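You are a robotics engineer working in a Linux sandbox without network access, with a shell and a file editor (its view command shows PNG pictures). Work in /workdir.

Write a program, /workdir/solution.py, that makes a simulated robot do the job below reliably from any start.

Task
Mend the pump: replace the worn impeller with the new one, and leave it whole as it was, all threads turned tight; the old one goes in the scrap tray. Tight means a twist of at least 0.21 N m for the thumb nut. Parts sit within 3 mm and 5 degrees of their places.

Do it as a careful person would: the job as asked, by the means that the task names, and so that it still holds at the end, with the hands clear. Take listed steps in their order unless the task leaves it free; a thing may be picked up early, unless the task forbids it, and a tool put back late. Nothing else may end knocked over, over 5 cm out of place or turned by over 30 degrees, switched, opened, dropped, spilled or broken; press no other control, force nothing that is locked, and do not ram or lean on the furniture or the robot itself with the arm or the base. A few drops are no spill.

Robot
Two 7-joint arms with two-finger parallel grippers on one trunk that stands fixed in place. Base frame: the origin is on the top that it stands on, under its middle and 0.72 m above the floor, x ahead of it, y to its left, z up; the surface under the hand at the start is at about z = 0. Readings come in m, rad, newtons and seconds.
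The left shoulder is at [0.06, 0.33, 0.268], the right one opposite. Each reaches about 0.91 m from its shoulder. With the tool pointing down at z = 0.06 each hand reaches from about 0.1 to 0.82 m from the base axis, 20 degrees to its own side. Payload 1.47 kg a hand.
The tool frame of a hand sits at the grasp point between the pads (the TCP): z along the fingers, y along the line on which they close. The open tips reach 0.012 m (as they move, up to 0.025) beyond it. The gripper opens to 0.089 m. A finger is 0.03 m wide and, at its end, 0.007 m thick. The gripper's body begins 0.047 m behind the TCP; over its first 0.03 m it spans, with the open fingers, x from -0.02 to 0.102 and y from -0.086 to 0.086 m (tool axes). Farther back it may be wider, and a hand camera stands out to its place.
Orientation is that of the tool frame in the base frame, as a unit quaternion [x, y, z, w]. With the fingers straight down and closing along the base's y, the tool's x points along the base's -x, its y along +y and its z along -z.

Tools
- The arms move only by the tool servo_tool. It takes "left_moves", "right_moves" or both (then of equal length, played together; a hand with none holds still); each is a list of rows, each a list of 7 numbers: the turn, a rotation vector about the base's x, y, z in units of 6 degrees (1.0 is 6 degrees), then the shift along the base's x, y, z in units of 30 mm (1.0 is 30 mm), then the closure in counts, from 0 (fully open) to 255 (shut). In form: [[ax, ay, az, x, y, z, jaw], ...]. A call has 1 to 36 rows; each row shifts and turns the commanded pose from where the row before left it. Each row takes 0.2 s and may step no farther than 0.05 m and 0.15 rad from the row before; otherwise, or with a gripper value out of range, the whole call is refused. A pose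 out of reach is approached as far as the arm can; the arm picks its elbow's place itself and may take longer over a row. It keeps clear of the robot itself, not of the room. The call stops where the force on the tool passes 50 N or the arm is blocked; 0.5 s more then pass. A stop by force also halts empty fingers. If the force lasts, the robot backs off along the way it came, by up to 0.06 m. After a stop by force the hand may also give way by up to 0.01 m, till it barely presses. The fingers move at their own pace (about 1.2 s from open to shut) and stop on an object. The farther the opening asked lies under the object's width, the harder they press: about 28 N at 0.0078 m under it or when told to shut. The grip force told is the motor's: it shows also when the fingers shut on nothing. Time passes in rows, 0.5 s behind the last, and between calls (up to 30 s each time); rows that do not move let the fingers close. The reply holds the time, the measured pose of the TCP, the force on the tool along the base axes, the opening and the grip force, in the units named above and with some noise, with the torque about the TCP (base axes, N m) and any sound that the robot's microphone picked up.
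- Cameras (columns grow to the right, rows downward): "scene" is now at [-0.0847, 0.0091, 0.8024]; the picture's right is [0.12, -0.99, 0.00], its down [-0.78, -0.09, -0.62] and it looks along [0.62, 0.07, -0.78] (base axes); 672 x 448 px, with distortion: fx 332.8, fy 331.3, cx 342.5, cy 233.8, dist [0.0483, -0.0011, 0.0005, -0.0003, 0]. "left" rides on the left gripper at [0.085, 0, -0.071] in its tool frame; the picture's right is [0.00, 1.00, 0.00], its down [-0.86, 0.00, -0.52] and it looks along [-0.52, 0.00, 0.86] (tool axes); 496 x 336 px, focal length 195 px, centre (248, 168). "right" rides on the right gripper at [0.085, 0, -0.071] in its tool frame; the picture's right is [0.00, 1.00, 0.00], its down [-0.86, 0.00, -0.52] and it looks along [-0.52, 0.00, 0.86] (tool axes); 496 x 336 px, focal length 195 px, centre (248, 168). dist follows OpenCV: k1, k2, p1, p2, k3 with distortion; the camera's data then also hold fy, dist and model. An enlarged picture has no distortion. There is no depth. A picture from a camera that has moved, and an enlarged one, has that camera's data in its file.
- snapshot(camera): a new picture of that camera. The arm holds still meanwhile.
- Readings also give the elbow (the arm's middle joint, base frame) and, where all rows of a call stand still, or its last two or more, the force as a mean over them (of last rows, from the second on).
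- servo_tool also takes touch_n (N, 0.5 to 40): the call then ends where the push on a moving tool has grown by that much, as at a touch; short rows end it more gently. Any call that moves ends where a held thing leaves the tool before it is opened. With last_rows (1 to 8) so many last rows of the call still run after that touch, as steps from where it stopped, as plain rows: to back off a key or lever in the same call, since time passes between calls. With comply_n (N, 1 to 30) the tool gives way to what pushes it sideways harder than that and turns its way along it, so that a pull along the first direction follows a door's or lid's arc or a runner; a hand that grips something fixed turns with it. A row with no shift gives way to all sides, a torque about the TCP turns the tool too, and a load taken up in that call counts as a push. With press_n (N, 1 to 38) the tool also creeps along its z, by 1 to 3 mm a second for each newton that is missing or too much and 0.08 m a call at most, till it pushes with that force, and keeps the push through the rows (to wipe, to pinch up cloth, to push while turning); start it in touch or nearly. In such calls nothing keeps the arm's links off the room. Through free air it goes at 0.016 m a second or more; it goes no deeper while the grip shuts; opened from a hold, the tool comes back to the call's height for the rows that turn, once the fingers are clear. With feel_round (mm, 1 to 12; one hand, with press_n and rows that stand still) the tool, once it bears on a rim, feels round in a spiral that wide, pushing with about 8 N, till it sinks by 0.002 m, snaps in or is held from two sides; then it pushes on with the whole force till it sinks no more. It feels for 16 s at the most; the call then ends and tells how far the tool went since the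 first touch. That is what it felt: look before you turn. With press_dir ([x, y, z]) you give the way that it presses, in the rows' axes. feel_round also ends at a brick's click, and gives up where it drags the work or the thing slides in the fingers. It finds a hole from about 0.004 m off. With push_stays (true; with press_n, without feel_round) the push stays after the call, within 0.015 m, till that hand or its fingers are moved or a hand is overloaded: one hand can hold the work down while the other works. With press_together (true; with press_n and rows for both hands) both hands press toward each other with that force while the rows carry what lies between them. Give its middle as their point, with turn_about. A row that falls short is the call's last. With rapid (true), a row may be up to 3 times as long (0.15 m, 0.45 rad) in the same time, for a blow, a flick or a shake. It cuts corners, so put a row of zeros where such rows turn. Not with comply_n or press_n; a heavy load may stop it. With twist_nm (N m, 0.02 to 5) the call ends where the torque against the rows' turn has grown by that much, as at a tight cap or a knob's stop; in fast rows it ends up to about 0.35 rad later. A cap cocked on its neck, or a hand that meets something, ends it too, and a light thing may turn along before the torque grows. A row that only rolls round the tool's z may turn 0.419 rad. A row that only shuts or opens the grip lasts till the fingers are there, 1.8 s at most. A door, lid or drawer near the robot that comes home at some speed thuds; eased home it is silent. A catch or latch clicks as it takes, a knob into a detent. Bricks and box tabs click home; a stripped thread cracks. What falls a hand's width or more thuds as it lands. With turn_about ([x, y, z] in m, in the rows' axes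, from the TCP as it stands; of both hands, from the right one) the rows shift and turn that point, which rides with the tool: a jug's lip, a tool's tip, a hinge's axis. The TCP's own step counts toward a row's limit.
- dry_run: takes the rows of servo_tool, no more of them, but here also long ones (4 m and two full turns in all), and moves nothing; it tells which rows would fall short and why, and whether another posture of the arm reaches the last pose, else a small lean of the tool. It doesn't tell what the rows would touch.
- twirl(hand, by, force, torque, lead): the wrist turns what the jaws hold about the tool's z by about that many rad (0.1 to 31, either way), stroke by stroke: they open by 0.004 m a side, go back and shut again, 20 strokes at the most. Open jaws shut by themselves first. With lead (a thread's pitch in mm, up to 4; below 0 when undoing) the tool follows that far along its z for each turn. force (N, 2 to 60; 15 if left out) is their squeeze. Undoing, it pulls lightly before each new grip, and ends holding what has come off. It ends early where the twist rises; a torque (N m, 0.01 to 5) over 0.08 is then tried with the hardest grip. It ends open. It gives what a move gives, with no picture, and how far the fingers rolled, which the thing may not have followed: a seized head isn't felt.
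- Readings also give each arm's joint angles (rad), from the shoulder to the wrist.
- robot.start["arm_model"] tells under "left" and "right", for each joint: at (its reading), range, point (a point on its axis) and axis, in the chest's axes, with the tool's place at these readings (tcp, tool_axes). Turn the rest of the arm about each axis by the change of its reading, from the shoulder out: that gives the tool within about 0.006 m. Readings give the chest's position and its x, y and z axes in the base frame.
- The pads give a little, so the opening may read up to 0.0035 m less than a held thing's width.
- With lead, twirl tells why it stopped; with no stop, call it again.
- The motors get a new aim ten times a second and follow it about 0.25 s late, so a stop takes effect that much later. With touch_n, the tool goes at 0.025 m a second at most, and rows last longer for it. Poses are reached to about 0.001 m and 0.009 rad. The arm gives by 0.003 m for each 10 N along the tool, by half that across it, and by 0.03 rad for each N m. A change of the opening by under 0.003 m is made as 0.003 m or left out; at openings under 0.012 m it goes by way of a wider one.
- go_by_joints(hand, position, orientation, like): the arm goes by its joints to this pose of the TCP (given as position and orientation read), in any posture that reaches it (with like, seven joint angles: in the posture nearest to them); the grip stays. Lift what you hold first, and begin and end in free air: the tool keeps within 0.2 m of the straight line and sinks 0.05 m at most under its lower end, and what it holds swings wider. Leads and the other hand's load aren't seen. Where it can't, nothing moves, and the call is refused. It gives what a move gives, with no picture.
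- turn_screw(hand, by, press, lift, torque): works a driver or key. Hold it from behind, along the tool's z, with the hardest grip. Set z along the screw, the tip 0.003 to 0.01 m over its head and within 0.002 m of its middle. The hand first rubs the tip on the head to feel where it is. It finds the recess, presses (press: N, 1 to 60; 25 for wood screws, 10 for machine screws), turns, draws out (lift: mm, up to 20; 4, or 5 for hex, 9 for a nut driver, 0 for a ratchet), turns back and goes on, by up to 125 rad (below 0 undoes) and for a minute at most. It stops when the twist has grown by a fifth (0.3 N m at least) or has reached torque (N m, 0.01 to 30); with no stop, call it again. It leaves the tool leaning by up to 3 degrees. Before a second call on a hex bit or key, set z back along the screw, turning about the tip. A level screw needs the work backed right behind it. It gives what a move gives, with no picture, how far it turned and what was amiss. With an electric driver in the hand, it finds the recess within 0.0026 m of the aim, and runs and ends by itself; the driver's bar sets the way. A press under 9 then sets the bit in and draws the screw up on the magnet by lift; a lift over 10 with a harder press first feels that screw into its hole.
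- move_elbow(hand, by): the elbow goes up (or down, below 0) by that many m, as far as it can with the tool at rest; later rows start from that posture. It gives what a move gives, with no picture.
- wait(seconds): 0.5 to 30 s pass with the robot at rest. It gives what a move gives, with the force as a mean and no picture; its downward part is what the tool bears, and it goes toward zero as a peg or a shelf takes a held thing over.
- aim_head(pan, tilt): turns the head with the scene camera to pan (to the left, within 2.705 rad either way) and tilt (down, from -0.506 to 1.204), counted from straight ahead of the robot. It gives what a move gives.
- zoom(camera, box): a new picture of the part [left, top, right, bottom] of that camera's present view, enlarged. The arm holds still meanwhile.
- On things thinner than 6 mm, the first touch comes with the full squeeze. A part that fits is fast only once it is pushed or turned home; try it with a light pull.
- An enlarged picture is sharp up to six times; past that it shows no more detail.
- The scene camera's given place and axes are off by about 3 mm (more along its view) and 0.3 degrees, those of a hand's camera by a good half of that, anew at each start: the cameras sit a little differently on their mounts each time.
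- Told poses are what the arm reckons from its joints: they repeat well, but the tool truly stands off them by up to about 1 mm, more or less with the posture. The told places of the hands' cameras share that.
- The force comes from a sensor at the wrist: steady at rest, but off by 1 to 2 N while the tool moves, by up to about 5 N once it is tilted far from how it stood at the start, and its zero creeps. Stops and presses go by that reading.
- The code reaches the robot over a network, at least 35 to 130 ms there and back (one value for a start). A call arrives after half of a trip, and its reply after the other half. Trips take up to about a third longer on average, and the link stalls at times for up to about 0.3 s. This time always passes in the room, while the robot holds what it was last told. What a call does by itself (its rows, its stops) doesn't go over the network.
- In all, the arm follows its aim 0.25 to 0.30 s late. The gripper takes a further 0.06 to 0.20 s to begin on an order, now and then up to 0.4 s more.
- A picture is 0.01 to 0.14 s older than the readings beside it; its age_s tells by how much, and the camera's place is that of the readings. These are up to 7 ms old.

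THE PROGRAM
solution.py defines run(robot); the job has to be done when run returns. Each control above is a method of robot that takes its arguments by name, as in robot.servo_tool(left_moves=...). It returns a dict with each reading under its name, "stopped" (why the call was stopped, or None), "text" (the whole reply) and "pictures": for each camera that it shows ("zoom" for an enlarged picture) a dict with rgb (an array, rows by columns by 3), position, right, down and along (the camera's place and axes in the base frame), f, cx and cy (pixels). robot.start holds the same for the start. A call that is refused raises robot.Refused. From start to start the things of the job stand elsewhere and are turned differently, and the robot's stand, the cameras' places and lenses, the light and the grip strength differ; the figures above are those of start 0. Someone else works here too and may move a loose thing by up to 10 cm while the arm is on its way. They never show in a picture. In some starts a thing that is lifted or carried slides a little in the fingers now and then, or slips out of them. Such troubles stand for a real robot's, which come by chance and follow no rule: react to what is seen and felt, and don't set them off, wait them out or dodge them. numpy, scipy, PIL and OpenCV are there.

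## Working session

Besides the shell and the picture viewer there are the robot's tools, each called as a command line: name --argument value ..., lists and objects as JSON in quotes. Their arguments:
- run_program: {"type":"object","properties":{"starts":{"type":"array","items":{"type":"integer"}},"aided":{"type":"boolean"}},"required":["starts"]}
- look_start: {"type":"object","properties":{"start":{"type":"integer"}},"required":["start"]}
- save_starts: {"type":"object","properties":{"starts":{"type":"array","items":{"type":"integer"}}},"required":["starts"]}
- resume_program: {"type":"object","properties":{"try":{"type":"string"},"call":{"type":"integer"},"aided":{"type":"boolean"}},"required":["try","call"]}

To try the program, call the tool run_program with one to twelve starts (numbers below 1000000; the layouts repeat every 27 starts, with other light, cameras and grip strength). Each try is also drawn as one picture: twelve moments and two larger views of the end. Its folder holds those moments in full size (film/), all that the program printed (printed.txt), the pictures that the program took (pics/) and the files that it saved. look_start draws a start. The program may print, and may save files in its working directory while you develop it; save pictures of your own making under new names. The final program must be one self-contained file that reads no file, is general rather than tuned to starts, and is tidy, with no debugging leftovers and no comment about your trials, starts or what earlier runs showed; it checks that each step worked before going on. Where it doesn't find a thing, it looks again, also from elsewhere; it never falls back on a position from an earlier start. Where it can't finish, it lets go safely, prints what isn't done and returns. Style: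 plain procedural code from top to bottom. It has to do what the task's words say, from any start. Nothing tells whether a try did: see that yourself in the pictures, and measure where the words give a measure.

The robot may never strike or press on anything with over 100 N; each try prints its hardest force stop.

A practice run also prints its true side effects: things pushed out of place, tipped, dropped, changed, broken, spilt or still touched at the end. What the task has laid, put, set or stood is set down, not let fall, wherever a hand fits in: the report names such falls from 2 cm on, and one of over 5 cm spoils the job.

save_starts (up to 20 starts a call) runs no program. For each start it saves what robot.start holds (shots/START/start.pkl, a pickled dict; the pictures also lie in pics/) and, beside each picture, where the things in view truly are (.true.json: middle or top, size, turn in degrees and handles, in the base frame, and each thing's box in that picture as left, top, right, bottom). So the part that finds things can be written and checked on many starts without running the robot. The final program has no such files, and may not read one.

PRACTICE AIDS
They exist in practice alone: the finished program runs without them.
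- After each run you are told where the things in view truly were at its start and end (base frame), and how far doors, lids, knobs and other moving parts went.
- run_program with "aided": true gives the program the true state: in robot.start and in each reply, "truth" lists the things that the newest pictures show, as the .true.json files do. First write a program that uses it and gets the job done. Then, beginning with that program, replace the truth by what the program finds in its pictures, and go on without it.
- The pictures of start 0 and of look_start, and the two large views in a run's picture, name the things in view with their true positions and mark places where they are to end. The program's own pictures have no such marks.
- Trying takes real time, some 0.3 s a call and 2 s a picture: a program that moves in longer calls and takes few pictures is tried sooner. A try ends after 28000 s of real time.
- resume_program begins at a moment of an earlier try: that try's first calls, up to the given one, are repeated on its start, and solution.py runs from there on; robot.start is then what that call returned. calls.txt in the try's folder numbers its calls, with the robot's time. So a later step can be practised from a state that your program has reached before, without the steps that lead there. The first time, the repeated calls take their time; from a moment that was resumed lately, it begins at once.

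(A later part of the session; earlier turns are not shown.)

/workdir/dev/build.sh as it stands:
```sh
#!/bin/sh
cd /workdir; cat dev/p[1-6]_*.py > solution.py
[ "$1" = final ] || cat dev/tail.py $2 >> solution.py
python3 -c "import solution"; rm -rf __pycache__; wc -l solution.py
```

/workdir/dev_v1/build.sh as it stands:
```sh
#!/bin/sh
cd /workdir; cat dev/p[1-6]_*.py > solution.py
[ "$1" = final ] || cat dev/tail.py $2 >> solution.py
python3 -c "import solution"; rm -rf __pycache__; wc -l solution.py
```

```bash
cd /workdir; cat dev/p6_steps.py
```

```text
# ---------------------------------------------------------------- measuring the pump

def roll_range(job, hand):
    """How far the last joint can turn either way at the present place."""
    ends = []
    for limit in (-SPIN_LIMIT, SPIN_LIMIT):
        angle = limit - spin_joint(job, hand)
        rows = roll_rows(job, hand, angle)
        short = first_short_row(job, hand, rows)
        ends.append(limit if short is None else spin_joint(job, hand) + angle * max(short - 0.5, 0) / len(rows))
    if ends[1] - ends[0] < 1.0:
        raise Setback(f"the {hand} wrist has no room to turn")
    return ends


def calibrate(job, hand):
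    """From over the pump, look at it from three sides to learn where it is and how the camera sits on the hand."""
    low, high = roll_range(job, hand)
    position, views = tool_pose(job, hand)[0], []
    job.mount.pop(hand, None)
    for spin, rise in zip(np.linspace(low, high, 7)[1::2], (0.02, 0.0, 0.01)):
        play(job, hand, roll_rows(job, hand, spin - spin_joint(job, hand)))
        follow(job, hand, [(position + rise * UP, tool_pose(job, hand)[1])])
        views.append(close_up(job, hand, job.pump.at + 0.02 * UP, 0.103))
    fits = [fit_resting(view, PUMP, job.pump.at, upright(job.pump.yaw), 0.021) for view in views]
    fit = fit_outline(views, PUMP, np.mean([fit.at for fit in fits], axis=0),
                      max(fits, key=lambda fit: fit.share).turn, np.array([0.005, 0.005, 0, 0, 0, 0.05]),
                      np.array([0.002, 0.002, 0.003, 0.003, 0.003, 0.003]))
    if fit.share < 0.6:
        raise Setback(f"the {hand} camera's views of the pump do not agree")
    job.mount[hand], job.pump_seen[hand] = fit.mount, SimpleNamespace(at=fit.at, yaw=yaw_of(fit.turn))
    place_pump(job, job.pump_seen[hand])
    job.cover.yaw = job.pump.yaw


def measure_pump(job):
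    """Let each hand that reaches the pump measure it; the one that is better placed comes last."""
    for hand in sorted(SIDE, key=lambda hand: -abs(apart(job.pump.at, SHOULDER[hand]) - 0.48)):
        if hand not in job.pump_seen:
            take_hand(job, hand)
            outward = bearing(job.pump.at - SHOULDER[hand])
            over = holding(grip_for(COVER, 0.0), job.pump.at + HOVER * UP, outward - SIDE[hand] * 0.9)
            poses = route(hand, present_stance(job, hand), over, travel_height(job))
            if can_follow(job, hand, poses):
                job.jaw[hand] = 0.0
                follow(job, hand, poses)
                calibrate(job, hand)
    if not job.pump_seen:
        raise Setback("neither hand reaches the pump")


# ---------------------------------------------------------------- handling a part

def look_down(job, hand, kind, at, turn, grasp, span):
    """Take the open hand over a grasp and measure from there where the part is. Gives None if it is not there."""
    job.jaw[hand] = 0.0
    travel(job, hand, raised(grasp, HOVER))
    view = close_up(job, hand, at + turn.apply(0.5 * kind.height * UP), kind.radius + 0.02)
    fit = fit_resting(view, kind, at, turn, span)
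    return fit if fit.share > (0.7 if kind is NUT and tilt_of(turn) < 0.1 else 0.45) else None


def approach(job, hand, part, grasp):
    """From over a grasp, bring the open fingers round the part, the last of the way along their length."""
    play(job, hand, jaw_rows(job, hand, part.kind.width + (0.012 if part.kind is NUT else 0.018)))
    for distance in (0.045, 0.0):
        pose = grasp[0] - distance * grasp[1].apply(UP), grasp[1]
        if feel(job, hand, pose, 6):
            job.snags.append((grasp[0], heading_and_lean(grasp[1])[0]))
            raise Setback(f"the fingers met something on the way to the {part.name}")
        settle(job, hand, pose)


def shut_on(job, hand, part):
    if not holds(job, hand, part):
        play(job, hand, jaw_rows(job, hand, 0.0))
    if not holds(job, hand, part):
        raise Setback(f"the fingers missed the {part.name}")


def lift_off(job, hand, part):
    """Raise the part in the hand clear of its pin, or off the bench and out from under the pump's rim and ears."""
    on_pump, part.seated = part.at[2] > 0.04, False
    lift = max(part.kind.mouth + 0.006 - part.at[2], 0.008) if on_pump else 0.008
    if feel(job, hand, raised(tool_pose(job, hand), lift), 36 if on_pump and part.kind is not NUT else 8):
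        raise Setback(f"the {part.name} does not lift")
    overhang = part.kind.radius + max(0.065 - apart(part.at, job.pump.at),
                                      *(0.028 - apart(part.at, nut.seat) for nut in job.nuts))
    if not on_pump and overhang > 0:
        position, turn = tool_pose(job, hand)
        feel(job, hand, (position + (overhang + 0.005) * level(bearing(part.at - job.pump.at)), turn), 8)


def pick_up(job, part, goal=None):
    """Take a part off the pump or the bench. Gives the hand, or None if none can bring it to `goal`."""
    for _ in range(4):
        if part.lost:
            retrieve(job, part)
        choice = choose_grasp(job, part, goal)
        if choice is None:
            return None
        hand, grip, yaw = choice
        fit = look_down(job, hand, part.kind, part.at, upright(yaw), holding(grip, part.at, yaw),
                        0.006 if part.seated else 0.018)
        if fit:
            break
        part.lost, part.not_at = True, part.not_at + [part.at]
    else:
        raise Setback(f"the {part.name} is not where it seemed to be")
    part.at, part.yaw = fit.at, yaw_of(fit.turn)
    approach(job, hand, part, holding(grip, part.at, part.yaw))
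    if part.kind is NUT and part.seated:
        unscrew(job, hand, part)
    shut_on(job, hand, part)
    position, turn = tool_pose(job, hand)
    if part.kind is not COVER:
        part.yaw = heading_and_lean(turn)[0]
    own = upright(part.yaw).inv()
    part.grip, part.not_at, job.held = (own.apply(position - part.at) * [1, 0, 1], own * turn), [], part
    lift_off(job, hand, part)
    return hand


def let_go(job, hand, part):
    """Open the fingers round a part that stands by itself, and rise clear of it."""
    at, turn = held_at(job, hand, part)
    part.at, part.yaw, job.held = at, yaw_of(turn), None
    play(job, hand, jaw_rows(job, hand, part.kind.width + 0.012))
    if feel(job, hand, raised(tool_pose(job, hand), 0.03), 8):
        raise Setback(f"the fingers caught on the {part.name}")


def lower(job, hand, part, foot, yaw):
    """From over `foot`, set the part down there and let go of it."""
    pose = holding(part.grip, foot, yaw)
    touched = feel(job, hand, raised(pose, 0.008), 4) or feel(job, hand, raised(pose, -0.012), 4, 0.002)
    if not touched or held_at(job, hand, part)[0][2] > foot[2] + 0.011:
        job.snags.append((foot, heading_and_lean(pose[1])[0]))
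        raise Setback(f"the {part.name} found no firm footing")
    let_go(job, hand, part)
    part.at[2] = foot[2]


def put_on_bench(job, hand, part):
    for spot in free_spots(job, hand, part):
        yaw = way_to(job, hand, part, part.grip, spot)
        if yaw is not None:
            travel(job, hand, raised(holding(part.grip, spot, yaw), 0.05))
            return lower(job, hand, part, spot, yaw)
    raise Setback(f"there is no room on the bench for the {part.name}")


def set_aside(job, part):
    """Move a part from where it is to a handy place on the bench."""
    hand = pick_up(job, part)
    if hand is None:
        raise Setback(f"neither hand can get at the {part.name}")
    put_on_bench(job, hand, part)


def carry(job, part, goal, rise):
    """Bring a part to `rise` over its goal, by way of the bench if need be. Gives the hand and the yaw."""
    hand = pick_up(job, part, goal)
    if hand is None:
        set_aside(job, part)
        hand = pick_up(job, part, goal)
    yaw = None if hand is None else way_to(job, hand, part, part.grip, goal)
    if yaw is None:
        raise Setback(f"neither hand can bring the {part.name} to its place")
    travel(job, hand, raised(holding(part.grip, goal, yaw), rise))
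    return hand, yaw


# ---------------------------------------------------------------- picking up after a fall

def settled(job, part, found):
    """A measured place and turn, evened out to the nearest way in which the part can lie on something level."""
    tilt, axis = tilt_of(found.turn), found.turn.apply(UP)
    waist = found.at + part.kind.waist * axis
    even = round(tilt / (np.pi / 2)) * np.pi / 2 if part.kind is NUT else 0.0
    if abs(tilt - even) > (0.4 if part.kind is NUT else 0.1):
        return found
    turn = Rot.from_euler("ZY", [bearing(axis) if even else yaw_of(found.turn), even])
    lying = TRAY_FLOOR * in_tray(job, waist) + waist_height(part.kind, even)
    if abs(waist[2] - lying) < (0.003 if apart(waist, job.pump.at) < 0.1 else 0.015):
        waist[2] = lying
    return SimpleNamespace(at=waist - turn.apply(part.kind.waist * UP), turn=turn)


def stand_up(job, part, lying):
    """Take a part as it lies and set it on the bench, upright or nearer to it."""
    hand, heading, take, put, end = choose_righting(job, part, lying)
    to_waist = lying.turn.apply(part.kind.waist * UP)
    fit = look_down(job, hand, part.kind, lying.at, lying.turn, holding(take, lying.at + to_waist, heading), 0.009)
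    if fit is None:
        raise Setback(f"the {part.name} does not lie as it seemed to")
    heading += (fit.turn * lying.turn.inv()).as_rotvec()[2]
    approach(job, hand, part, holding(take, fit.at + fit.turn.apply(part.kind.waist * UP), heading))
    shut_on(job, hand, part)
    part.grip, part.yaw, part.lost, part.not_at, job.held = put, heading, end > 0, [], part
    lift_off(job, hand, part)
    position, turn = tool_pose(job, hand)
    if feel(job, hand, raised((position, turn), max(travel_height(job, part) + part.kind.radius - position[2], 0.01)), 15):
        raise Setback(f"the {part.name} is caught")
    put_on_bench(job, hand, part)
    part.lost = True


def retrieve(job, part):
    """Find a part that fell or was moved, and see to it that it stands upright, on the bench or on its pin."""
    kind = part.kind
    for _ in range(6):
        found = settled(job, part, locate(job, part))
        part.at, part.yaw = found.at.copy(), yaw_of(found.turn)
        standing = tilt_of(found.turn) < 0.01
        part.seated = standing and apart(part.at, part.seat) < 0.004 and kind.seat - 0.006 < part.at[2] < kind.rest + 0.004
        if part.seated:
            part.at[2] = np.clip(part.at[2], kind.seat, kind.rest)
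        handy = min(efforts(job, hand, part, grip_for(kind, 0.0), part.at, HEADINGS).min() for hand in SIDE) < 8
        if part.seated or (standing and part.at[2] < 0.001 and (handy or kind is not NUT)):
            part.lost = False
            return
        stand_up(job, part, found)
    raise Setback(f"the {part.name} cannot be stood up")


# ---------------------------------------------------------------- the threads

def regrip(job, hand, nut, axis, spin):
    """Let go of a nut, roll the last joint to `spin`, centre on the nut's axis and grip again."""
    play(job, hand, jaw_rows(job, hand, NUT.width + 0.009))
    if play(job, hand, roll_rows(job, hand, spin - spin_joint(job, hand)), twist_nm=0.4):
        raise Setback(f"the fingers met something beside the {nut.name}")
    follow(job, hand, [(axis, attitude(heading_and_lean(tool_pose(job, hand)[1])[0]))], 0.01)
    shut_on(job, hand, nut)


def unscrew(job, hand, nut):
    """Turn a nut that stands between the fingers until a light pull lifts it."""
    low, high = roll_range(job, hand)
    axis, risen = tool_pose(job, hand)[0], 0.0
    for _ in range(int(10 * 2 * np.pi / (high - low)) + 1):
        regrip(job, hand, nut, axis + risen * UP, low)
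        play(job, hand, roll_rows(job, hand, high - low))
        risen = min(risen + PITCH * (high - low) / (2 * np.pi), NUT.rest - nut.at[2])
        before = tool_pose(job, hand)
        if not feel(job, hand, raised(before, 0.008), 8):
            nut.at = nut.at + (risen + tool_pose(job, hand)[0][2] - before[0][2]) * UP
            return
    raise Setback(f"the {nut.name} does not come off its thread")


def run_down(job, hand, nut, axis):
    """Turn a nut clockwise, stroke by stroke, until it begins to bind."""
    low, high = roll_range(job, hand)
    for _ in range(int(9 * 2 * np.pi / (high - low)) + 1):
        regrip(job, hand, nut, axis + 0.0005 * UP, high)
        down = [[0, 0, 0, 0, 0, -PITCH / 0.03, job.jaw[hand]]]
        if play(job, hand, down + roll_rows(job, hand, low - high), twist_nm=0.15):
            return regrip(job, hand, nut, axis, (low + high) / 2)
    raise Setback(f"the {nut.name} does not take its thread")


def screw_tight(job, hand, nut):
    """Turn home a nut that has been put on its stud and stands between the fingers."""
    axis = holding(grip_for(NUT, 0.0), nut.seat, 0.0)[0]
    for twist in TIGHT_TWISTS:
        run_down(job, hand, nut, axis)
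        reply = call(job, "twirl", hand=hand, by=4.0, force=30, lead=PITCH * 1000, torque=twist)
        play(job, hand, jaw_rows(job, hand, NUT.width + 0.012))
        if "rose to the torque" in reply["text"]:
            return
    raise Setback(f"the {nut.name} does not turn tight")


# ---------------------------------------------------------------- the steps of the job

def check_grip(job, hand, part):
    """See whether the part has slid in the fingers, and allow for it."""
    at, turn = held_at(job, hand, part)
    view = close_up(job, hand, at + 0.5 * part.kind.height * UP, part.kind.radius + 0.012)
    fit = fit_held(view, part, at, turn)
    if fit.share < 0.5:
        raise Setback(f"the {part.name} sits askew in the fingers")
    position, tool = tool_pose(job, hand)
    across, offset = tool.apply([0, 1, 0]), position - fit.at
    part.grip = fit.turn.inv().apply(offset - (offset @ across) * across), fit.turn.inv() * tool


def sink(job, hand, part):
    """Let the part down, pushing harder only once it is well on its pin. Tells whether it got on."""
    kind = part.kind
    for force in (4, 6, 8) if kind is NUT else (4, 6, 8, 14, 25, 38):
        height = held_at(job, hand, part)[0][2]
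        if height < kind.rest + 0.0015 or (force > 8 and height > kind.mouth - 0.005):
            break
        feel(job, hand, raised(tool_pose(job, hand), kind.rest - 0.003 - force / 2500 - height), force, 0.002)
    return held_at(job, hand, part)[0][2] < kind.mouth - 0.005


def push_on(job, hand, part, yaw):
    """From over its seat, find the pin with the part and push it down on it."""
    check_grip(job, hand, part)
    for ahead, aside in PROBES:
        over = part.seat + upright(yaw).apply([ahead, aside, part.kind.mouth + 0.006 - part.kind.seat])
        settle(job, hand, holding(part.grip, over, yaw))
        if sink(job, hand, part):
            return
        feel(job, hand, holding(part.grip, over, yaw), 8)
    raise Setback(f"the {part.name} does not find its pin")


def check_seated(job, hand, part):
    """Look at a part that has been put on the pump and measure how it sits."""
    kind, heading = part.kind, heading_and_lean(tool_pose(job, hand)[1])[0]
    part.at, part.yaw = part.seat.copy(), job.pump.yaw
    travel(job, hand, raised(holding(grip_for(kind, 0.0), part.seat, heading), HOVER))
    play(job, hand, jaw_rows(job, hand, FULL_OPENING))
    view = close_up(job, hand, part.seat + 0.5 * kind.height * UP, kind.radius + 0.02)
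    _, at, turn = best_match(view, kind, part.seat + np.outer(np.arange(30) / 1000, UP), [upright(part.yaw)], 0.0015)
    fit = fit_outline([view], kind, at, turn, np.array([0.0005, 0.0005, 0.005, 0, 0, 0.01]))
    if fit.share < 0.5 or apart(fit.at, part.seat) > 0.003 or abs(fit.at[2] - kind.seat) > 0.003:
        part.lost = True
        raise Setback(f"the {part.name} does not sit right")


def refit(job, part):
    """Put a part on the pump; a nut is turned tight."""
    hand, yaw = carry(job, part, part.seat, part.kind.mouth + 0.015 - part.kind.seat)
    push_on(job, hand, part, yaw)
    part.seated = True
    if part.kind is NUT:
        part.at, part.lost, job.held = part.seat.copy(), True, None
        screw_tight(job, hand, part)
        part.lost = False
    else:
        let_go(job, hand, part)
    check_seated(job, hand, part)


def scrap(job, part):
    """Lay a part in the scrap tray."""
    hand, yaw = carry(job, part, job.tray.at, 0.08)
    for _ in range(3):
        expected = job.tray.at
        find_tray(job, [snapshot(job, hand)])
        if apart(job.tray.at, expected) < 0.015:
            break
        yaw = way_to(job, hand, part, part.grip, job.tray.at)
        if yaw is None:
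            raise Setback("the scrap tray is out of this hand's reach")
        travel(job, hand, raised(holding(part.grip, job.tray.at, yaw), 0.08))
    lower(job, hand, part, job.tray.at, yaw)
    fit = look_down(job, hand, part.kind, part.at, upright(yaw), holding(part.grip, part.at, yaw), 0.018)
    find_tray(job, [snapshot(job, hand)])
    if fit is None or not in_tray(job, fit.at, 0.03):
        part.lost = True
        raise Setback(f"the {part.name} is not in the scrap tray")


def recover(job):
    """After a setback, free the hand: stand what it holds on the bench, and rise."""
    def caught():
        position, turn = tool_pose(job, hand)
        return feel(job, hand, raised((position, turn), max(travel_height(job, job.held) - position[2], 0.001)), 15)

    hand, part = job.hand, job.held
    if hand is None:
        return
    if part and not caught():
        put_on_bench(job, hand, part)
        part.lost = True
    elif part:
        part.at, part.lost, job.held = held_at(job, hand, part)[0], True, None
    play(job, hand, jaw_rows(job, hand, job.now[hand + "_gripper_width"] + 0.01))
    if caught():
        raise Setback("the hand is caught")


def persist(job, step, *arguments):
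    """Do a step, and after a setback start it afresh. Tells whether it got done."""
    for attempt in range(8):
        try:
            if attempt:
                recover(job)
            step(job, *arguments)
            return True
        except Setback as setback:
            print("Setback:", setback)
    return False


def withdraw(job):
    """Let go safely and take the hand clear of the work."""
    recover(job)
    if job.hand:
        park(job, job.hand)


def new_part(name, kind, colour, seated):
    seat = np.zeros(3)
    return SimpleNamespace(name=name, kind=kind, colour=colour, seat=seat, at=seat, yaw=0.0, seated=seated,
                           lost=False, not_at=[], grip=None)


def run(robot):
    nuts = [new_part("thumb nut", NUT, "red", True) for _ in range(2)]
    cover = new_part("pump cover", COVER, "grey", True)
    worn = new_part("worn impeller", IMPELLER, "brown", True)
    new = new_part("new impeller", IMPELLER, "white", False)
    job = SimpleNamespace(
        robot=robot, now=dict(robot.start), jaw={"left": 0.0, "right": 0.0}, hand=None, held=None,
        mount={}, pump_seen={}, tray=SimpleNamespace(), snags=[],
        nuts=nuts, cover=cover, worn=worn, new=new, parts=[*nuts, cover, worn, new])
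    steps = [("find the pump, the tray and the new impeller", survey),
             ("measure the pump", measure_pump),
             ("take off the first nut", set_aside, nuts[0]),
             ("take off the second nut", set_aside, nuts[1]),
             ("take off the cover", set_aside, cover),
             ("lay the worn impeller in the scrap tray", scrap, worn),
             ("fit the new impeller", refit, new),
             ("fit the cover", refit, cover),
             ("fit and tighten the first nut", refit, nuts[0]),
             ("fit and tighten the second nut", refit, nuts[1])]
    while steps and persist(job, *steps[0][1:]):
        steps.pop(0)
    undone = [step[0] for step in steps] + ([] if persist(job, withdraw) else ["take the hands clear"])
    print("Not done: " + "; ".join(undone) if undone else "The pump is mended.")
```

```bash
cd /workdir; cat dev/tail.py; echo -------; cat dev/e6.py; echo ------; cat dev/mkres.py; echo -----; cat dev/t8.py; echo ----; cat dev/t7.py; echo; cat dev/ed.py
```

```text
# ======== development logging ========
import pickle, time, traceback
np.set_printoptions(precision=4, suppress=True, linewidth=170)
DEV = SimpleNamespace(job=None, n=0, calls=0, dry=0, truth={})
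_print = print
def print(*a, **k):
    with open("log.txt", "a") as f: _print(*a, file=f)
    if a and str(a[0]).startswith(("Setback", "Not done", "The ")): _print(str(DEV.job.now["time"]), " ".join(map(str, a))[:110])
def log(*a): print(f"[{DEV.job.now['time']:6.1f} #{DEV.calls}]" if DEV.job else "", *a, flush=True)
def mm(v): return np.round(np.asarray(v) * 1000, 1).tolist()
def true_of(part, near):
    t = DEV.job.now.get("truth")
    if not t: return None
    t = t["things"] if isinstance(t, dict) else t
    c = [x for x in t if x["name"] == getattr(part, "name", "pump cover")]
    if not c: return None
    x = min(c, key=lambda x: np.linalg.norm(np.array(x["centre"]) - near))
    return x
def versus(part, at, turn=None):
    h = part.kind.height / 2 * (turn.apply(UP) if turn is not None else UP)
    x = true_of(part, at + h)
    return "" if x is None else f"err {mm(at + h - x['centre'])} true tilt {x.get('tilt')} yaw {x['yaw']}"
_call = call
def call(job, control, **k):
    DEV.job = job; DEV.calls += 1
    before, t0 = np.array(job.now[k.get("hand", "left") + "_elbow"]), job.now["time"]
    r = _call(job, control, **k)
    if control == "dry_run":
        DEV.dry += 1
        if "would fall short" in r["text"] and DEV.dry < 400: print("      dry:", r["text"].split("would fall short")[1][:110].replace("\n", " "))
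    elif control == "move_elbow":
        h = k["hand"]
        if r["stopped"] or np.linalg.norm(np.array(r[h + "_elbow"]) - before) > 0.02: log("   elbow", h, mm(before), "->", mm(r[h + "_elbow"]), f"{r['time'] - t0:.1f}s", r["stopped"])
    elif control == "twirl": log("twirl", k["torque"], " | ".join(l for l in r["text"].split("\n") if not l.startswith(("time", "left_", "right_", "chest", "head")))[:330])
    elif control == "servo_tool":
        h = "left" if "left_moves" in k else "right"
        odd = [l for l in r["text"].split("\n") if not l.startswith(("time", "left_", "right_", "chest", "head", "stopped", "truth", "stops so far", "left j", "right j")) and "asked" not in l and l.strip()]
        if r["stopped"] or odd or np.linalg.norm(r[h + "_contact_force"]) > 8:
            log("   stop" if r["stopped"] else "   note", {a: b for a, b in k.items() if "moves" not in a}, "" if "asked" in str(r["stopped"]) else r["stopped"], mm(r[h + "_position"]), r[h + "_contact_force"], r[h + "_moment"][2], r[h + "_gripper_width"], " ".join(odd)[:200])
    return r
def keep_view(view, tag, kind=None, fit=None):
    DEV.n += 1
    im = (cv2.cvtColor(view.lab, cv2.COLOR_Lab2BGR) * 255).round().clip(0, 255).astype(np.uint8)
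    raw = {k: v for k, v in vars(view).items() if k not in ("lab", "hidden")}
    pickle.dump((raw, cv2.imencode(".png", im)[1], {k: v for k, v in DEV.job.now.items() if k != "pictures"}, DEV.job.hand, fit and (fit.at, fit.turn.as_quat())), open(f"v{DEV.n:03d}_{tag}.pkl", "wb"))
    if fit is not None:
        p, _ = outline(kind, fit.turn.inv().apply(view.at - fit.at), 64)
        for q in project(view, fit.at + fit.turn.apply(p)): cv2.circle(im, (int(q[0] * 8), int(q[1] * 8)), 7, (0, 255, 0), -1, cv2.LINE_AA, 3)
    cv2.imwrite(f"v{DEV.n:03d}_{tag}.jpg", im)
    return f"v{DEV.n:03d}"
_fit_resting = fit_resting
def fit_resting(view, kind, at, turn, span):
    f = _fit_resting(view, kind, at, turn, span)
    part = next((p for p in DEV.job.parts if p.kind is kind and (kind is not IMPELLER or apart(p.at, at) < 0.05)), None)
    log("  look", part.name if part else "pump", keep_view(view, "stand", kind, f), "at", mm(f.at), "moved", mm(f.at - at)[:2], f"share {f.share:.2f}", versus(part, f.at, f.turn) if part else "")
    return f
_fit_lying = fit_lying
def fit_lying(job, views, part, around):
    t = time.process_time(); f = _fit_lying(job, views, part, around)
    names = [keep_view(remounted(v, f.mount) if f else v, "lying", part.kind, f) for v in views]
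    pickle.dump((part.name, around, {k: v for k, v in vars(job).items() if k not in ("robot", "now")}, f and f.mount), open(f"{names[0]}_case.pk", "wb"))
    log("  lying", part.name, names, f"cpu {time.process_time() - t:.0f}", f and (mm(f.at), f"tilt {np.degrees(tilt_of(f.turn)):.0f} share {f.share:.2f}", versus(part, f.at, f.turn)))
    return f
_fit_held = fit_held
def fit_held(view, part, at, turn):
    f = _fit_held(view, part, at, turn)
    log("  held", part.name, keep_view(view, "held", part.kind, f), "slid", mm(turn.inv().apply(f.at - at)), np.degrees((turn.inv() * f.turn).as_rotvec()).round(1)[1:], f"share {f.share:.2f}", versus(part, f.at, f.turn))
    return f
_fit_outline = fit_outline
def fit_outline(views, kind, at, turn, freedom, mount_freedom=np.zeros(6)):
    f = _fit_outline(views, kind, at, turn, freedom, mount_freedom)
    if mount_freedom[3]: log("  calibrated", mm(f.mount), "at", mm(f.at), f"yaw {np.degrees(bearing(f.turn.apply([1,0,0]))):.2f} share {f.share:.2f}")
    elif freedom[0] == 0.0005: log("  seated?", keep_view(views[0], "seat", kind, f), mm(f.at), f"share {f.share:.2f}")
    return f
_snapshot = snapshot
def snapshot(job, camera):
    v = _snapshot(job, camera); log("  snapshot", camera, keep_view(v, camera)); return v
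def traced(name, show):
    inner = globals()[name]
    def outer(*a, **k):
        r = inner(*a, **k); log(" ", name, show(r, *a)); return r
    globals()[name] = outer
traced("choose_grasp", lambda r, job, part, goal: (part.name, r and (r[0], np.round(heading_and_lean(upright(r[2]) * r[1][1]), 2).tolist())))
#traced("roll_range", lambda r, job, hand: (np.round(r, 2).tolist(), "J7", spin_joint(job, hand), "spin", round(present_stance(job, hand)[3], 2)))
traced("spot_tray", lambda r, *a: (round(r[0], 2), r[1] is not None and mm(r[1])))
traced("choose_righting", lambda r, job, part, lying: (r[0], "heading", round(r[1], 2), "leans", round(heading_and_lean(r[2][1])[1], 2), round(heading_and_lean(r[3][1])[1], 2), "end", round(r[4], 2)))
traced("spot_part", lambda r, job, view, part, *a: (part.name, round(float(r[0]), 2), r[1] is not None and mm(r[1])))
traced("let_go", lambda r, job, hand, part: (part.name, mm(part.at)))
traced("push_on", lambda r, job, hand, part, yaw: (part.name, "off seat", mm(held_at(job, hand, part)[0] - part.seat), job.now[hand + "_contact_force"]))
_persist = persist
def persist(job, step, *a):
    DEV.job = job
    pickle.dump({k: v for k, v in vars(job).items() if k not in ("robot", "now")}, open(f"job_{DEV.calls}.pkl", "wb"))
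    log("==", step.__name__, *[p.name for p in a], "dry runs", DEV.dry)
    return _persist(job, step, *a)

_recover = recover
def recover(job):
    t = job.now.get("truth")
    for x in t or []:
        if x["name"] in ("thumb nut", "pump cover", "new impeller", "worn impeller"): log("   true", x["name"], x["centre"], "tilt", x["tilt"], x["foot_top_z"])
    return _recover(job)
-------

_persist2, _travel, _play = persist, travel, play
DEV.armed, DEV.now, DEV.rng = False, False, None
def persist(job, step, *a):
    if a:
        DEV.rng = DEV.rng or np.random.default_rng(int(abs(job.pump.at[0]) * 1e7) % 10000)
        DEV.armed = DEV.rng.random() < (P_NUT if a[0].kind is NUT else P_HEAVY)
    return _persist2(job, step, *a)
def travel(job, hand, goal):
    DEV.now = bool(job.held and DEV.armed)
    return _travel(job, hand, goal)
def play(job, hand, rows, **guards):
    if DEV.now:
        DEV.now = DEV.armed = False
        part = job.held
        k = min(int(DEV.rng.integers(0, len(rows))), 35); n = len(rows)
        rows = [list(r) for r in rows[:k + 1]]
        rows[-1][6] = jaw_rows(job, hand, part.kind.width + 0.012)[0][6]
        try: return _play(job, hand, rows)
        finally:
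            call(job, "wait", seconds=1.5); call(job, "snapshot", camera=hand)
            x = true_of(part, tool_pose(job, hand)[0]); p = tool_pose(job, hand)[0]
            log("DROPPED", part.name, f"row {k}/{n} at", mm(p), "from pump", round(apart(p, job.pump.at) * 1000), "->", x and (x["centre"], "tilt", x["tilt"], "from pump", round(apart(x["centre"], job.pump.at) * 1000)))
    return _play(job, hand, rows, **guards)
------
"""usage: mkres.py runs/NNN_startS CALL body.py  -> dev/res.py (override of run; body defines experiment(job))"""
import sys, base64, zlib
run, n, body = sys.argv[1:4]
blob = base64.b64encode(zlib.compress(open(f"/workdir/{run}/job_{n}.pkl", "rb").read())).decode()
open("/workdir/dev/res.py", "w").write(f'''
import base64, zlib
def run(robot):
    job = SimpleNamespace(**pickle.loads(zlib.decompress(base64.b64decode("{blob}"))))
    job.robot, job.now = robot, dict(robot.start)
    for p in job.parts: p.kind = NUT if "nut" in p.name else COVER if "cover" in p.name else IMPELLER
    DEV.job, DEV.calls = job, {n}
    experiment(job)
''' + open(body).read())
-----
import sys
name=__name__; __name__='x'
exec(open('/workdir/dev/t7.py').read())
import time
def case(f):
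    pname, around, jb, mount = pickle.load(open(f,'rb'))
    job=SimpleNamespace(**jb)
    for p in job.parts: p.kind = NUT if "nut" in p.name else COVER if "cover" in p.name else IMPELLER
    n=int(f.split('/')[-1][1:4]); d=f.rsplit('/',1)[0]
    vs=[load(f'{d}/v{k:03d}_lying.pkl') for k in (n,n+1)]
    part=next(p for p in job.parts if p.name==pname and p.lost)
    return job,[v[0] for v in vs],part,around,vs[1][1].now
def show(v,kind,fit,at):
    im=(cv2.cvtColor(v.lab,cv2.COLOR_Lab2BGR)*255).clip(0,255).astype(np.uint8)
    c=project(v,at); h=(kind.radius+0.012)/pixel_size(v,at); s=125/h
    im=cv2.warpAffine(im,np.array([[s,0,125-s*c[0]],[0,s,125-s*c[1]]]),(250,250),flags=cv2.INTER_CUBIC)
    if fit:
        p,_=outline(kind,fit.turn.inv().apply(v.at-fit.at),40)
        for q in (project(remounted(v,fit.mount),fit.at+fit.turn.apply(p))-c)*s+125: cv2.circle(im,(int(q[0]*8),int(q[1]*8)),8,(0,255,0),-1,cv2.LINE_AA,3)
    return im
if name=='__main__':
    ims=[]
    for a in sys.argv[1:]:
        r,s,n=a.split(':'); f=f'/workdir/runs/{r}_start{s}/v{int(n):03d}_case.pk'
        job,vs,part,around,now=case(f); t=time.time()
        fit=fit_lying(job,vs,part,around)
        at=fit.at+fit.turn.apply(UP)*part.kind.height/2 if fit else around
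        tr=[x for x in now.get('truth',[]) if x['name']==part.name]
        x=min(tr,key=lambda x:np.linalg.norm(np.array(x['centre'])-at)) if tr else None
        print(a,'%.0fs'%(time.time()-t),fit and ('tilt %.0f share %.2f'%(np.degrees(tilt_of(fit.turn)),fit.share),(at*1000).round(1).tolist()),x and (x['centre'],x['tilt']),flush=True)
        ims+=[show(v,part.kind,fit,at) for v in vs]
    while len(ims)%6: ims.append(0*ims[0])
    cv2.imwrite('/workdir/dev/v.png',np.vstack([np.hstack(ims[i:i+6]) for i in range(0,len(ims),6)]))
----
exec(open('/workdir/dev/vis.py').read())
def load(f):
    raw,png,now,hand,fit=pickle.load(open(f,'rb'))
    rgb=cv2.imdecode(png,1)[...,::-1]
    v=SimpleNamespace(**raw,lab=cv2.cvtColor(rgb.astype(np.float32)/255,cv2.COLOR_RGB2Lab))
    job=SimpleNamespace(now=now); v.hidden=behind_fingers(job,hand,v.at) if hand else (lambda p:p[:,2]>9)
    return v,job,hand,fit
if __name__=='__main__':
  for f in sorted(glob.glob('/workdir/runs/01[56]*/v*_held.pkl')):
    v,job,hand,fit=load(f); w=job.now[hand+'_gripper_width']
    kind=min((NUT,COVER,IMPELLER),key=lambda k:abs(k.width-w))
    p,R=tool_pose(job,hand); h,l=heading_and_lean(R)
    g=grip_for(kind,l); own=R*g[1].inv(); at=p-own.apply(g[0])
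    yaws=np.radians(np.arange(-8,9,2)) if kind is COVER else [0]
    s,a,t=best_match(v,kind,lattice(at,0.003,0.001),[own*upright(y) for y in yaws],0.001)
    r=fit_outline([v],kind,a,t,np.array([0.003,0.003,0,0,0,0.05*(kind is COVER)]))
    x=min(job.now['truth'],key=lambda x:np.linalg.norm(np.array(x.get('centre',[9,9,9]))-p))
    tr=np.array(x['centre'])-own.apply(UP)*kind.height/2
    print(f[14:],x['name'],'score %.2f share %.2f'%(s,r.share),'shift',(own.inv().apply(r.at-at)*1000).round(1),'true',(own.inv().apply(tr-at)*1000).round(1),'yaw',np.degrees((own.inv()*r.turn).as_rotvec()[2]).round(1))

import re
def sub(f,a,b):
    f='/workdir/dev/'+f; s=open(f).read(); assert s.count(a)==1,(f,a,s.count(a)); open(f,'w').write(s.replace(a,b))
def subdef(f,name,new):
    f='/workdir/dev/'+f; s=open(f).read(); i=s.index('\ndef '+name+'(')+1; j=i+re.search(r'\n\n\n|\n+\Z',s[i:]).start()
    new=new.strip('\n')
    open(f,'w').write(s[:i]+new+s[j:] if new else s[:i]+s[j+3:])
```

```bash
cd /workdir; dev/build.sh; du -sh runs; df -h /workdir | tail -1; nproc
```

```text
1561 solution.py
2.0G	runs
/dev/vda        252G  3.5G   78G   5% /
2
```

run_program --starts '[109,111,114,116,118,119,122,123,126,128,130,134]'

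```text
start 109: the program ran to its end; ended at 714 s after 393 calls; force stops 0; side effects: none; picture: runs/022_start109/film.png
truly, at the start (base frame, m): new impeller middle [0.393, -0.076, 0.02], turned 152.0 degrees; pump cover middle [0.45, 0.06, 0.09], turned 180.0 degrees; thumb nut middle [0.518, 0.06, 0.089], turned 180.0 degrees; thumb nut middle [0.382, 0.06, 0.089], turned 180.0 degrees; worn impeller middle [0.45, 0.06, 0.072], turned 180.0 degrees; scrap top [0.67, -0.06, 0.004], turned 180.0 degrees; leaflet middle [0.603, -0.284, 0.133], turned -176.0 degrees
truly, at the end (base frame, m): pump cover middle [0.45, 0.059, 0.09], turned 180.0 degrees; thumb nut middle [0.518, 0.06, 0.089], turned -156.0 degrees; thumb nut middle [0.382, 0.06, 0.089], turned -6.0 degrees; worn impeller middle [0.676, -0.063, 0.024], turned -180.0 degrees; scrap top [0.67, -0.06, 0.004], turned 180.0 degrees
714.5 The pump is mended.

start 111: the program ran to its end; ended at 684 s after 408 calls; force stops 0; side effects: none; picture: runs/022_start111/film.png
truly, at the start (base frame, m): new impeller middle [0.401, 0.045, 0.02], turned -165.0 degrees; pump cover middle [0.55, 0.06, 0.09], turned 180.0 degrees; thumb nut middle [0.618, 0.06, 0.089], turned 180.0 degrees; thumb nut middle [0.482, 0.06, 0.089], turned 180.0 degrees; scrap top [0.788, 0.086, 0.004], turned 164.0 degrees; leaflet middle [0.633, -0.195, 0.133], turned -163.0 degrees
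truly, at the end (base frame, m): new impeller middle [0.55, 0.06, 0.072], turned -163.0 degrees; pump cover middle [0.551, 0.06, 0.09], turned -180.0 degrees; thumb nut middle [0.618, 0.06, 0.089], turned -152.0 degrees; thumb nut middle [0.482, 0.06, 0.089], turned -151.0 degrees; worn impeller middle [0.79, 0.085, 0.024], turned -164.0 degrees; scrap top [0.788, 0.086, 0.004], turned 164.0 degrees
370.1 Setback: the new impeller slipped out of the fingers
683.5 The pump is mended.

start 114: the program ran to its end; ended at 800 s after 452 calls; force stops 0; side effects: none; picture: runs/022_start114/film.png
truly, at the start (base frame, m): new impeller middle [0.703, 0.09, 0.02], turned -43.0 degrees; pump cover middle [0.55, 0.06, 0.09], turned -180.0 degrees; thumb nut middle [0.618, 0.06, 0.089], turned -180.0 degrees; thumb nut middle [0.482, 0.06, 0.089], turned -180.0 degrees; scrap top [0.77, -0.06, 0.004], turned -180.0 degrees; leaflet middle [0.649, -0.278, 0.133], turned -179.0 degrees
truly, at the end (base frame, m): new impeller middle [0.55, 0.06, 0.072], turned -26.0 degrees; pump cover middle [0.549, 0.06, 0.09], turned 180.0 degrees; thumb nut middle [0.618, 0.06, 0.089], turned -155.0 degrees; thumb nut middle [0.482, 0.06, 0.089], turned 10.0 degrees; worn impeller middle [0.774, -0.065, 0.024], turned -165.0 degrees; scrap top [0.77, -0.06, 0.004], turned 180.0 degrees
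412.3 Setback: the new impeller does not sit right
800.0 The pump is mended.

start 116: the program ran to its end; ended at 744 s after 400 calls; force stops 0; side effects: none; picture: runs/022_start116/film.png
truly, at the start (base frame, m): new impeller middle [0.564, 0.085, 0.02], turned 78.0 degrees; pump cover middle [0.45, 0.06, 0.09], turned -180.0 degrees; thumb nut middle [0.518, 0.06, 0.089], turned -180.0 degrees; thumb nut middle [0.382, 0.06, 0.089], turned -180.0 degrees; worn impeller middle [0.45, 0.06, 0.072], turned -180.0 degrees; scrap top [0.67, -0.06, 0.004], turned -180.0 degrees; leaflet middle [0.586, -0.284, 0.133], turned 179.0 degrees
truly, at the end (base frame, m): new impeller middle [0.45, 0.06, 0.072], turned 78.0 degrees; pump cover middle [0.45, 0.059, 0.09], turned -180.0 degrees; thumb nut middle [0.518, 0.06, 0.089], turned -150.0 degrees; thumb nut middle [0.382, 0.06, 0.089], turned -15.0 degrees; worn impeller middle [0.674, -0.063, 0.024], turned 180.0 degrees; scrap top [0.67, -0.06, 0.004], turned 180.0 degrees
744.4 The pump is mended.

start 118: the program ran to its end; ended at 877 s after 486 calls; force stops 1, the hardest at 100 N; side effects: none; picture: runs/022_start118/film.png
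truly, at the start (base frame, m): new impeller middle [0.752, 0.2, 0.02], turned -113.0 degrees; pump cover middle [0.55, 0.06, 0.09], turned 180.0 degrees; thumb nut middle [0.618, 0.06, 0.089], turned 180.0 degrees; thumb nut middle [0.482, 0.06, 0.089], turned 180.0 degrees; scrap top [0.77, -0.06, 0.004], turned 180.0 degrees; leaflet middle [0.662, -0.273, 0.133], turned 179.0 degrees
truly, at the end (base frame, m): new impeller middle [0.55, 0.06, 0.072], turned -108.0 degrees; pump cover middle [0.55, 0.059, 0.09], turned 180.0 degrees; thumb nut middle [0.618, 0.06, 0.089], turned -162.0 degrees; thumb nut middle [0.482, 0.06, 0.089], turned -43.0 degrees; worn impeller middle [0.775, -0.059, 0.024], turned -108.0 degrees; scrap top [0.77, -0.06, 0.004], turned 180.0 degrees
346.0 Setback: the worn impeller slipped out of the fingers
486.6 Setback: the fingers missed the worn impeller
877.4 The pump is mended.

start 119: the program ran to its end; ended at 694 s after 393 calls; force stops 0; side effects: none; picture: runs/022_start119/film.png
truly, at the start (base frame, m): new impeller middle [0.1, 0.108, 0.02], turned 75.0 degrees; pump cover middle [0.19, 0.0, 0.09], turned -90.0 degrees; thumb nut middle [0.19, 0.068, 0.089], turned -90.0 degrees; thumb nut middle [0.19, -0.068, 0.089], turned -90.0 degrees; worn impeller middle [0.19, 0.0, 0.072], turned -90.0 degrees; scrap top [0.263, 0.18, 0.004], turned 33.0 degrees; leaflet middle [0.496, 0.067, 0.133], turned -90.0 degrees; scrap tray middle [0.263, 0.18, 0.018], turned 33.0 degrees
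truly, at the end (base frame, m): new impeller middle [0.19, 0.0, 0.072], turned 59.0 degrees; pump cover middle [0.189, 0.0, 0.09], turned -90.0 degrees; thumb nut middle [0.19, 0.068, 0.089], turned 156.0 degrees; thumb nut middle [0.19, -0.068, 0.089], turned 129.0 degrees; worn impeller middle [0.266, 0.176, 0.024], turned -73.0 degrees; scrap top [0.263, 0.18, 0.004], turned 33.0 degrees
694.4 The pump is mended.

start 122: the program ran to its end; ended at 774 s after 476 calls; force stops 0; side effects: none; picture: runs/022_start122/film.png
truly, at the start (base frame, m): new impeller middle [0.496, -0.266, 0.02], turned -161.0 degrees; pump cover middle [0.29, -0.276, 0.09], turned 135.0 degrees; thumb nut middle [0.338, -0.324, 0.089], turned 135.0 degrees; thumb nut middle [0.242, -0.228, 0.089], turned 135.0 degrees; worn impeller middle [0.29, -0.276, 0.072], turned 135.0 degrees; scrap top [0.361, -0.516, 0.004], turned 135.0 degrees; scrap tray middle [0.361, -0.516, 0.018], turned 135.0 degrees; leaflet middle [0.199, -0.649, 0.133], turned 131.0 degrees
truly, at the end (base frame, m): new impeller middle [0.29, -0.276, 0.072], turned -161.0 degrees; pump cover middle [0.29, -0.276, 0.09], turned 135.0 degrees; thumb nut middle [0.338, -0.324, 0.089], turned 116.0 degrees; thumb nut middle [0.242, -0.228, 0.089], turned -166.0 degrees; worn impeller middle [0.361, -0.515, 0.024], turned 135.0 degrees; scrap top [0.361, -0.516, 0.004], turned 135.0 degrees; scrap tray middle [0.361, -0.516, 0.018], turned 135.0 degrees; leaflet middle [0.199, -0.649, 0.133], turned 131.0 degrees
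truly, parts that move: clipper lever turns from -45 (shut) to 8 (open) degrees: -45 at the start, -45 to -45 on the way, -45 at the end
78.9 Setback: the left hand fell short
746.6 Setback: the left hand fell short
748.5 Setback: the left hand fell short
750.6 Setback: the left hand fell short
752.7 Setback: the left hand fell short
754.8 Setback: the left hand fell short
756.7 Setback: the left hand fell short
758.4 Setback: the left hand fell short
760.1 Setback: the left hand fell short
761.8 Setback: the left hand fell short
763.5 Setback: the left hand fell short
765.2 Setback: the left hand fell short
766.9 Setback: the left hand fell short
768.6 Setback: the left hand fell short
770.3 Setback: the left hand fell short
772.0 Setback: the left hand fell short
773.7 Setback: the left hand fell short
773.7 Not done: fit and tighten the second nut; take the hands clear

start 123: the program ran to its end; ended at 955 s after 371 calls; force stops 0; side effects: none; picture: runs/022_start123/film.png
truly, at the start (base frame, m): new impeller middle [0.603, -0.256, 0.02], turned -64.0 degrees; pump cover middle [0.361, -0.205, 0.09], turned 135.0 degrees; thumb nut middle [0.409, -0.253, 0.089], turned 135.0 degrees; thumb nut middle [0.313, -0.157, 0.089], turned 135.0 degrees; worn impeller middle [0.361, -0.205, 0.072], turned 135.0 degrees; scrap top [0.431, -0.445, 0.004], turned 135.0 degrees; leaflet middle [0.271, -0.59, 0.133], turned 140.0 degrees; scrap tray middle [0.431, -0.445, 0.018], turned 135.0 degrees
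truly, at the end (base frame, m): new impeller middle [0.603, -0.256, 0.02], turned -64.0 degrees; pump cover middle [0.384, 0.035, 0.018], turned 139.0 degrees; thumb nut middle [0.461, -0.085, 0.009], turned 177.0 degrees; thumb nut middle [0.279, -0.069, 0.009], turned -88.0 degrees; worn impeller middle [0.358, -0.249, 0.084], turned -178.0 degrees; scrap top [0.431, -0.445, 0.004], turned 135.0 degrees
363.1 Setback: the worn impeller slipped out of the fingers
442.6 Setback: neither hand can get at the worn impeller
537.5 Setback: neither hand can get at the worn impeller
627.7 Setback: the fingers met something on the way to the worn impeller
696.2 Setback: the fingers met something on the way to the worn impeller
790.1 Setback: neither hand can get at the worn impeller
886.7 Setback: neither hand can get at the worn impeller
946.7 Setback: the worn impeller does not lie as it seemed to
955.2 Not done: lay the worn impeller in the scrap tray; fit the new impeller; fit the cover; fit and tighten the fi

start 126: the program ran to its end; ended at 807 s after 459 calls; force stops 0; side effects: none; picture: runs/022_start126/film.png
truly, at the start (base frame, m): new impeller middle [0.637, 0.093, 0.02], turned -25.0 degrees; pump cover middle [0.45, 0.06, 0.09], turned -180.0 degrees; thumb nut middle [0.518, 0.06, 0.089], turned -180.0 degrees; thumb nut middle [0.382, 0.06, 0.089], turned -180.0 degrees; worn impeller middle [0.45, 0.06, 0.072], turned -180.0 degrees; scrap top [0.67, -0.06, 0.004], turned -180.0 degrees; leaflet middle [0.637, -0.287, 0.133], turned -178.0 degrees
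truly, at the end (base frame, m): new impeller middle [0.45, 0.06, 0.072], turned -27.0 degrees; pump cover middle [0.45, 0.059, 0.09], turned -180.0 degrees; thumb nut middle [0.518, 0.06, 0.089], turned -138.0 degrees; thumb nut middle [0.382, 0.06, 0.089], turned -19.0 degrees; worn impeller middle [0.675, -0.065, 0.024], turned 180.0 degrees; scrap top [0.67, -0.06, 0.004], turned -180.0 degrees
337.5 Setback: the worn impeller slipped out of the fingers
504.7 Setback: the fingers missed the pump cover
806.9 The pump is mended.

start 128: the program ran to its end; ended at 772 s after 420 calls; force stops 0; side effects: none; picture: runs/022_start128/film.png
truly, at the start (base frame, m): new impeller middle [0.096, 0.097, 0.02], turned -85.0 degrees; pump cover middle [0.19, 0.0, 0.09], turned -90.0 degrees; thumb nut middle [0.19, 0.068, 0.089], turned -90.0 degrees; thumb nut middle [0.19, -0.068, 0.089], turned -90.0 degrees; worn impeller middle [0.19, 0.0, 0.072], turned -90.0 degrees; scrap top [0.266, 0.172, 0.004], turned -41.0 degrees; leaflet middle [0.522, 0.169, 0.133], turned -89.0 degrees; scrap tray middle [0.266, 0.172, 0.018], turned -41.0 degrees
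truly, at the end (base frame, m): new impeller middle [0.19, 0.0, 0.072], turned -87.0 degrees; pump cover middle [0.191, 0.0, 0.09], turned -90.0 degrees; thumb nut middle [0.19, 0.068, 0.089], turned -88.0 degrees; thumb nut middle [0.19, -0.068, 0.089], turned 95.0 degrees; worn impeller middle [0.266, 0.177, 0.024], turned -90.0 degrees; scrap top [0.266, 0.172, 0.004], turned -41.0 degrees
419.9 Setback: the fingers missed the pump cover
772.1 The pump is mended.

start 130: the program ran to its end; ended at 683 s after 409 calls; force stops 0; side effects: none; picture: runs/022_start130/film.png
truly, at the start (base frame, m): new impeller middle [0.575, 0.288, 0.02], turned 80.0 degrees; pump cover middle [0.5, 0.06, 0.09], turned 180.0 degrees; thumb nut middle [0.568, 0.06, 0.089], turned 180.0 degrees; thumb nut middle [0.432, 0.06, 0.089], turned 180.0 degrees; worn impeller middle [0.5, 0.06, 0.072], turned 180.0 degrees; scrap top [0.687, 0.021, 0.004], turned 42.0 degrees; leaflet middle [0.695, -0.259, 0.133], turned -176.0 degrees; scrap tray middle [0.687, 0.021, 0.018], turned 42.0 degrees
truly, at the end (base frame, m): new impeller middle [0.5, 0.06, 0.072], turned 81.0 degrees; pump cover middle [0.5, 0.06, 0.09], turned 180.0 degrees; thumb nut middle [0.568, 0.06, 0.089], turned -120.0 degrees; thumb nut middle [0.432, 0.06, 0.089], turned -5.0 degrees; worn impeller middle [0.691, 0.017, 0.024], turned -165.0 degrees; scrap top [0.687, 0.021, 0.004], turned 42.0 degrees
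363.6 Setback: the fingers missed the new impeller
682.9 The pump is mended.

start 134: the program ran to its end; ended at 690 s after 391 calls; force stops 0; side effects: none; picture: runs/022_start134/film.png
truly, at the start (base frame, m): new impeller middle [0.502, 0.228, 0.02], turned 25.0 degrees; pump cover middle [0.45, 0.06, 0.09], turned 180.0 degrees; thumb nut middle [0.518, 0.06, 0.089], turned 180.0 degrees; thumb nut middle [0.382, 0.06, 0.089], turned 180.0 degrees; worn impeller middle [0.45, 0.06, 0.072], turned 180.0 degrees; scrap top [0.67, -0.06, 0.004], turned 180.0 degrees; leaflet middle [0.576, -0.291, 0.133], turned 178.0 degrees; scrap tray middle [0.67, -0.06, 0.018], turned 180.0 degrees
truly, at the end (base frame, m): pump cover middle [0.45, 0.059, 0.09], turned 180.0 degrees; thumb nut middle [0.518, 0.06, 0.089], turned -147.0 degrees; thumb nut middle [0.382, 0.06, 0.089], turned 0.0 degrees; worn impeller middle [0.674, -0.064, 0.024], turned 180.0 degrees; scrap top [0.67, -0.06, 0.004], turned 180.0 degrees
690.3 The pump is mended.
```

```bash
cd /workdir; grep -v "dry:" runs/022_start118/log.txt | awk '/== scrap/,/== refit new/' | cut -c1-260
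```

```text
[ 326.4 #178] == scrap worn impeller dry runs 19
[ 327.4 #181]   choose_grasp ('worn impeller', ('left', [-0.79, 0.75]))
[ 330.3 #183]   look worn impeller v011 at [551.4, 59.8, 52.0] moved [0.3, -0.3] share 0.95 
[ 346.0 #193]    stop {'touch_n': 36} stopped in row 9 (left hand): the held thing left the tool; the commanded pose is now the measured one [539.1, 72.8, 135.3] [-0.1, 0.6, -1.4] -0.02 0.0 
Setback: the worn impeller slipped out of the fingers
[ 353.4 #199]   snapshot left v012
[ 353.4 #199]   spot_part ('worn impeller', 0.35, [722.1, 198.8, 0.0])
[ 355.0 #200]    elbow left [234.0, 345.0, 508.9] -> [174.1, 308.1, 542.0] 1.6s None
[ 357.7 #204]    elbow left [171.2, 309.1, 543.1] -> [145.9, 284.0, 549.1] 1.4s None
[ 364.8 #207]   lying worn impeller ['v013', 'v014'] cpu 33 ([551.0, 60.1, 58.5], 'tilt 4 share 0.52', '')
[ 399.8 #211]   lying worn impeller ['v015', 'v016'] cpu 41 ([550.9, 60.2, 59.2], 'tilt 2 share 0.79', '')
[ 430.8 #213]   choose_righting ('left', 'heading', np.float64(5.5), 'leans', np.float64(-0.0), np.float64(0.0), 'end', 0.0)
[ 432.6 #215]   look worn impeller v017 at [551.0, 59.9, 59.2] moved [-1.4, -0.6] share 0.77 
[ 458.6 #229]    stop {'touch_n': 4}  [415.5, -70.7, 49.9] [0.1, 0.0, 0.3] 0.0 0.022 
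[ 462.0 #231]   let_go ('worn impeller', [415.2, -70.8, 1.4])
[ 468.8 #235]   snapshot left v018
[ 468.8 #235]   spot_part ('worn impeller', 1.19, [415.2, -70.8, 0.0])
[ 470.0 #238]   choose_grasp ('worn impeller', ('left', [-1.05, 0.75]))
[ 474.1 #240]   look worn impeller v019 at [416.7, -70.3, 0.0] moved [1.5, 0.4] share 0.99 
Setback: the fingers missed the worn impeller
[ 493.7 #253]   choose_grasp ('worn impeller', ('left', [-1.05, 0.75]))
[ 495.1 #255]   look worn impeller v020 at [406.2, -83.0, 0.0] moved [-10.5, -12.6] share 0.12 
[ 501.0 #259]   snapshot left v021
[ 501.0 #259]   spot_part ('worn impeller', 1.2, [332.7, -76.3, 0.0])
[ 502.2 #262]   choose_grasp ('worn impeller', ('left', [-1.31, 0.75]))
[ 505.7 #264]   look worn impeller v022 at [334.3, -75.6, 0.0] moved [1.7, 0.8] share 1.00 
[ 526.3 #276]   snapshot left v023
[ 526.3 #276]   spot_tray (np.float64(0.64), [775.0, -60.0, 0.0])
[ 532.8 #278]    stop {'touch_n': 4}  [760.0, -51.0, 58.4] [-0.3, 0.6, -0.7] -0.01 0.0215 
[ 536.2 #280]   let_go ('worn impeller', [775.6, -59.7, 5.8])
[ 538.2 #282]   look worn impeller v024 at [776.4, -59.4, 4.0] moved [0.9, 0.2] share 0.95 
[ 538.2 #283]   snapshot left v025
[ 538.2 #283]   spot_tray (np.float64(0.93), [775.0, -60.0, 0.0])
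[ 538.2 #283] == refit new impeller dry runs 36
```

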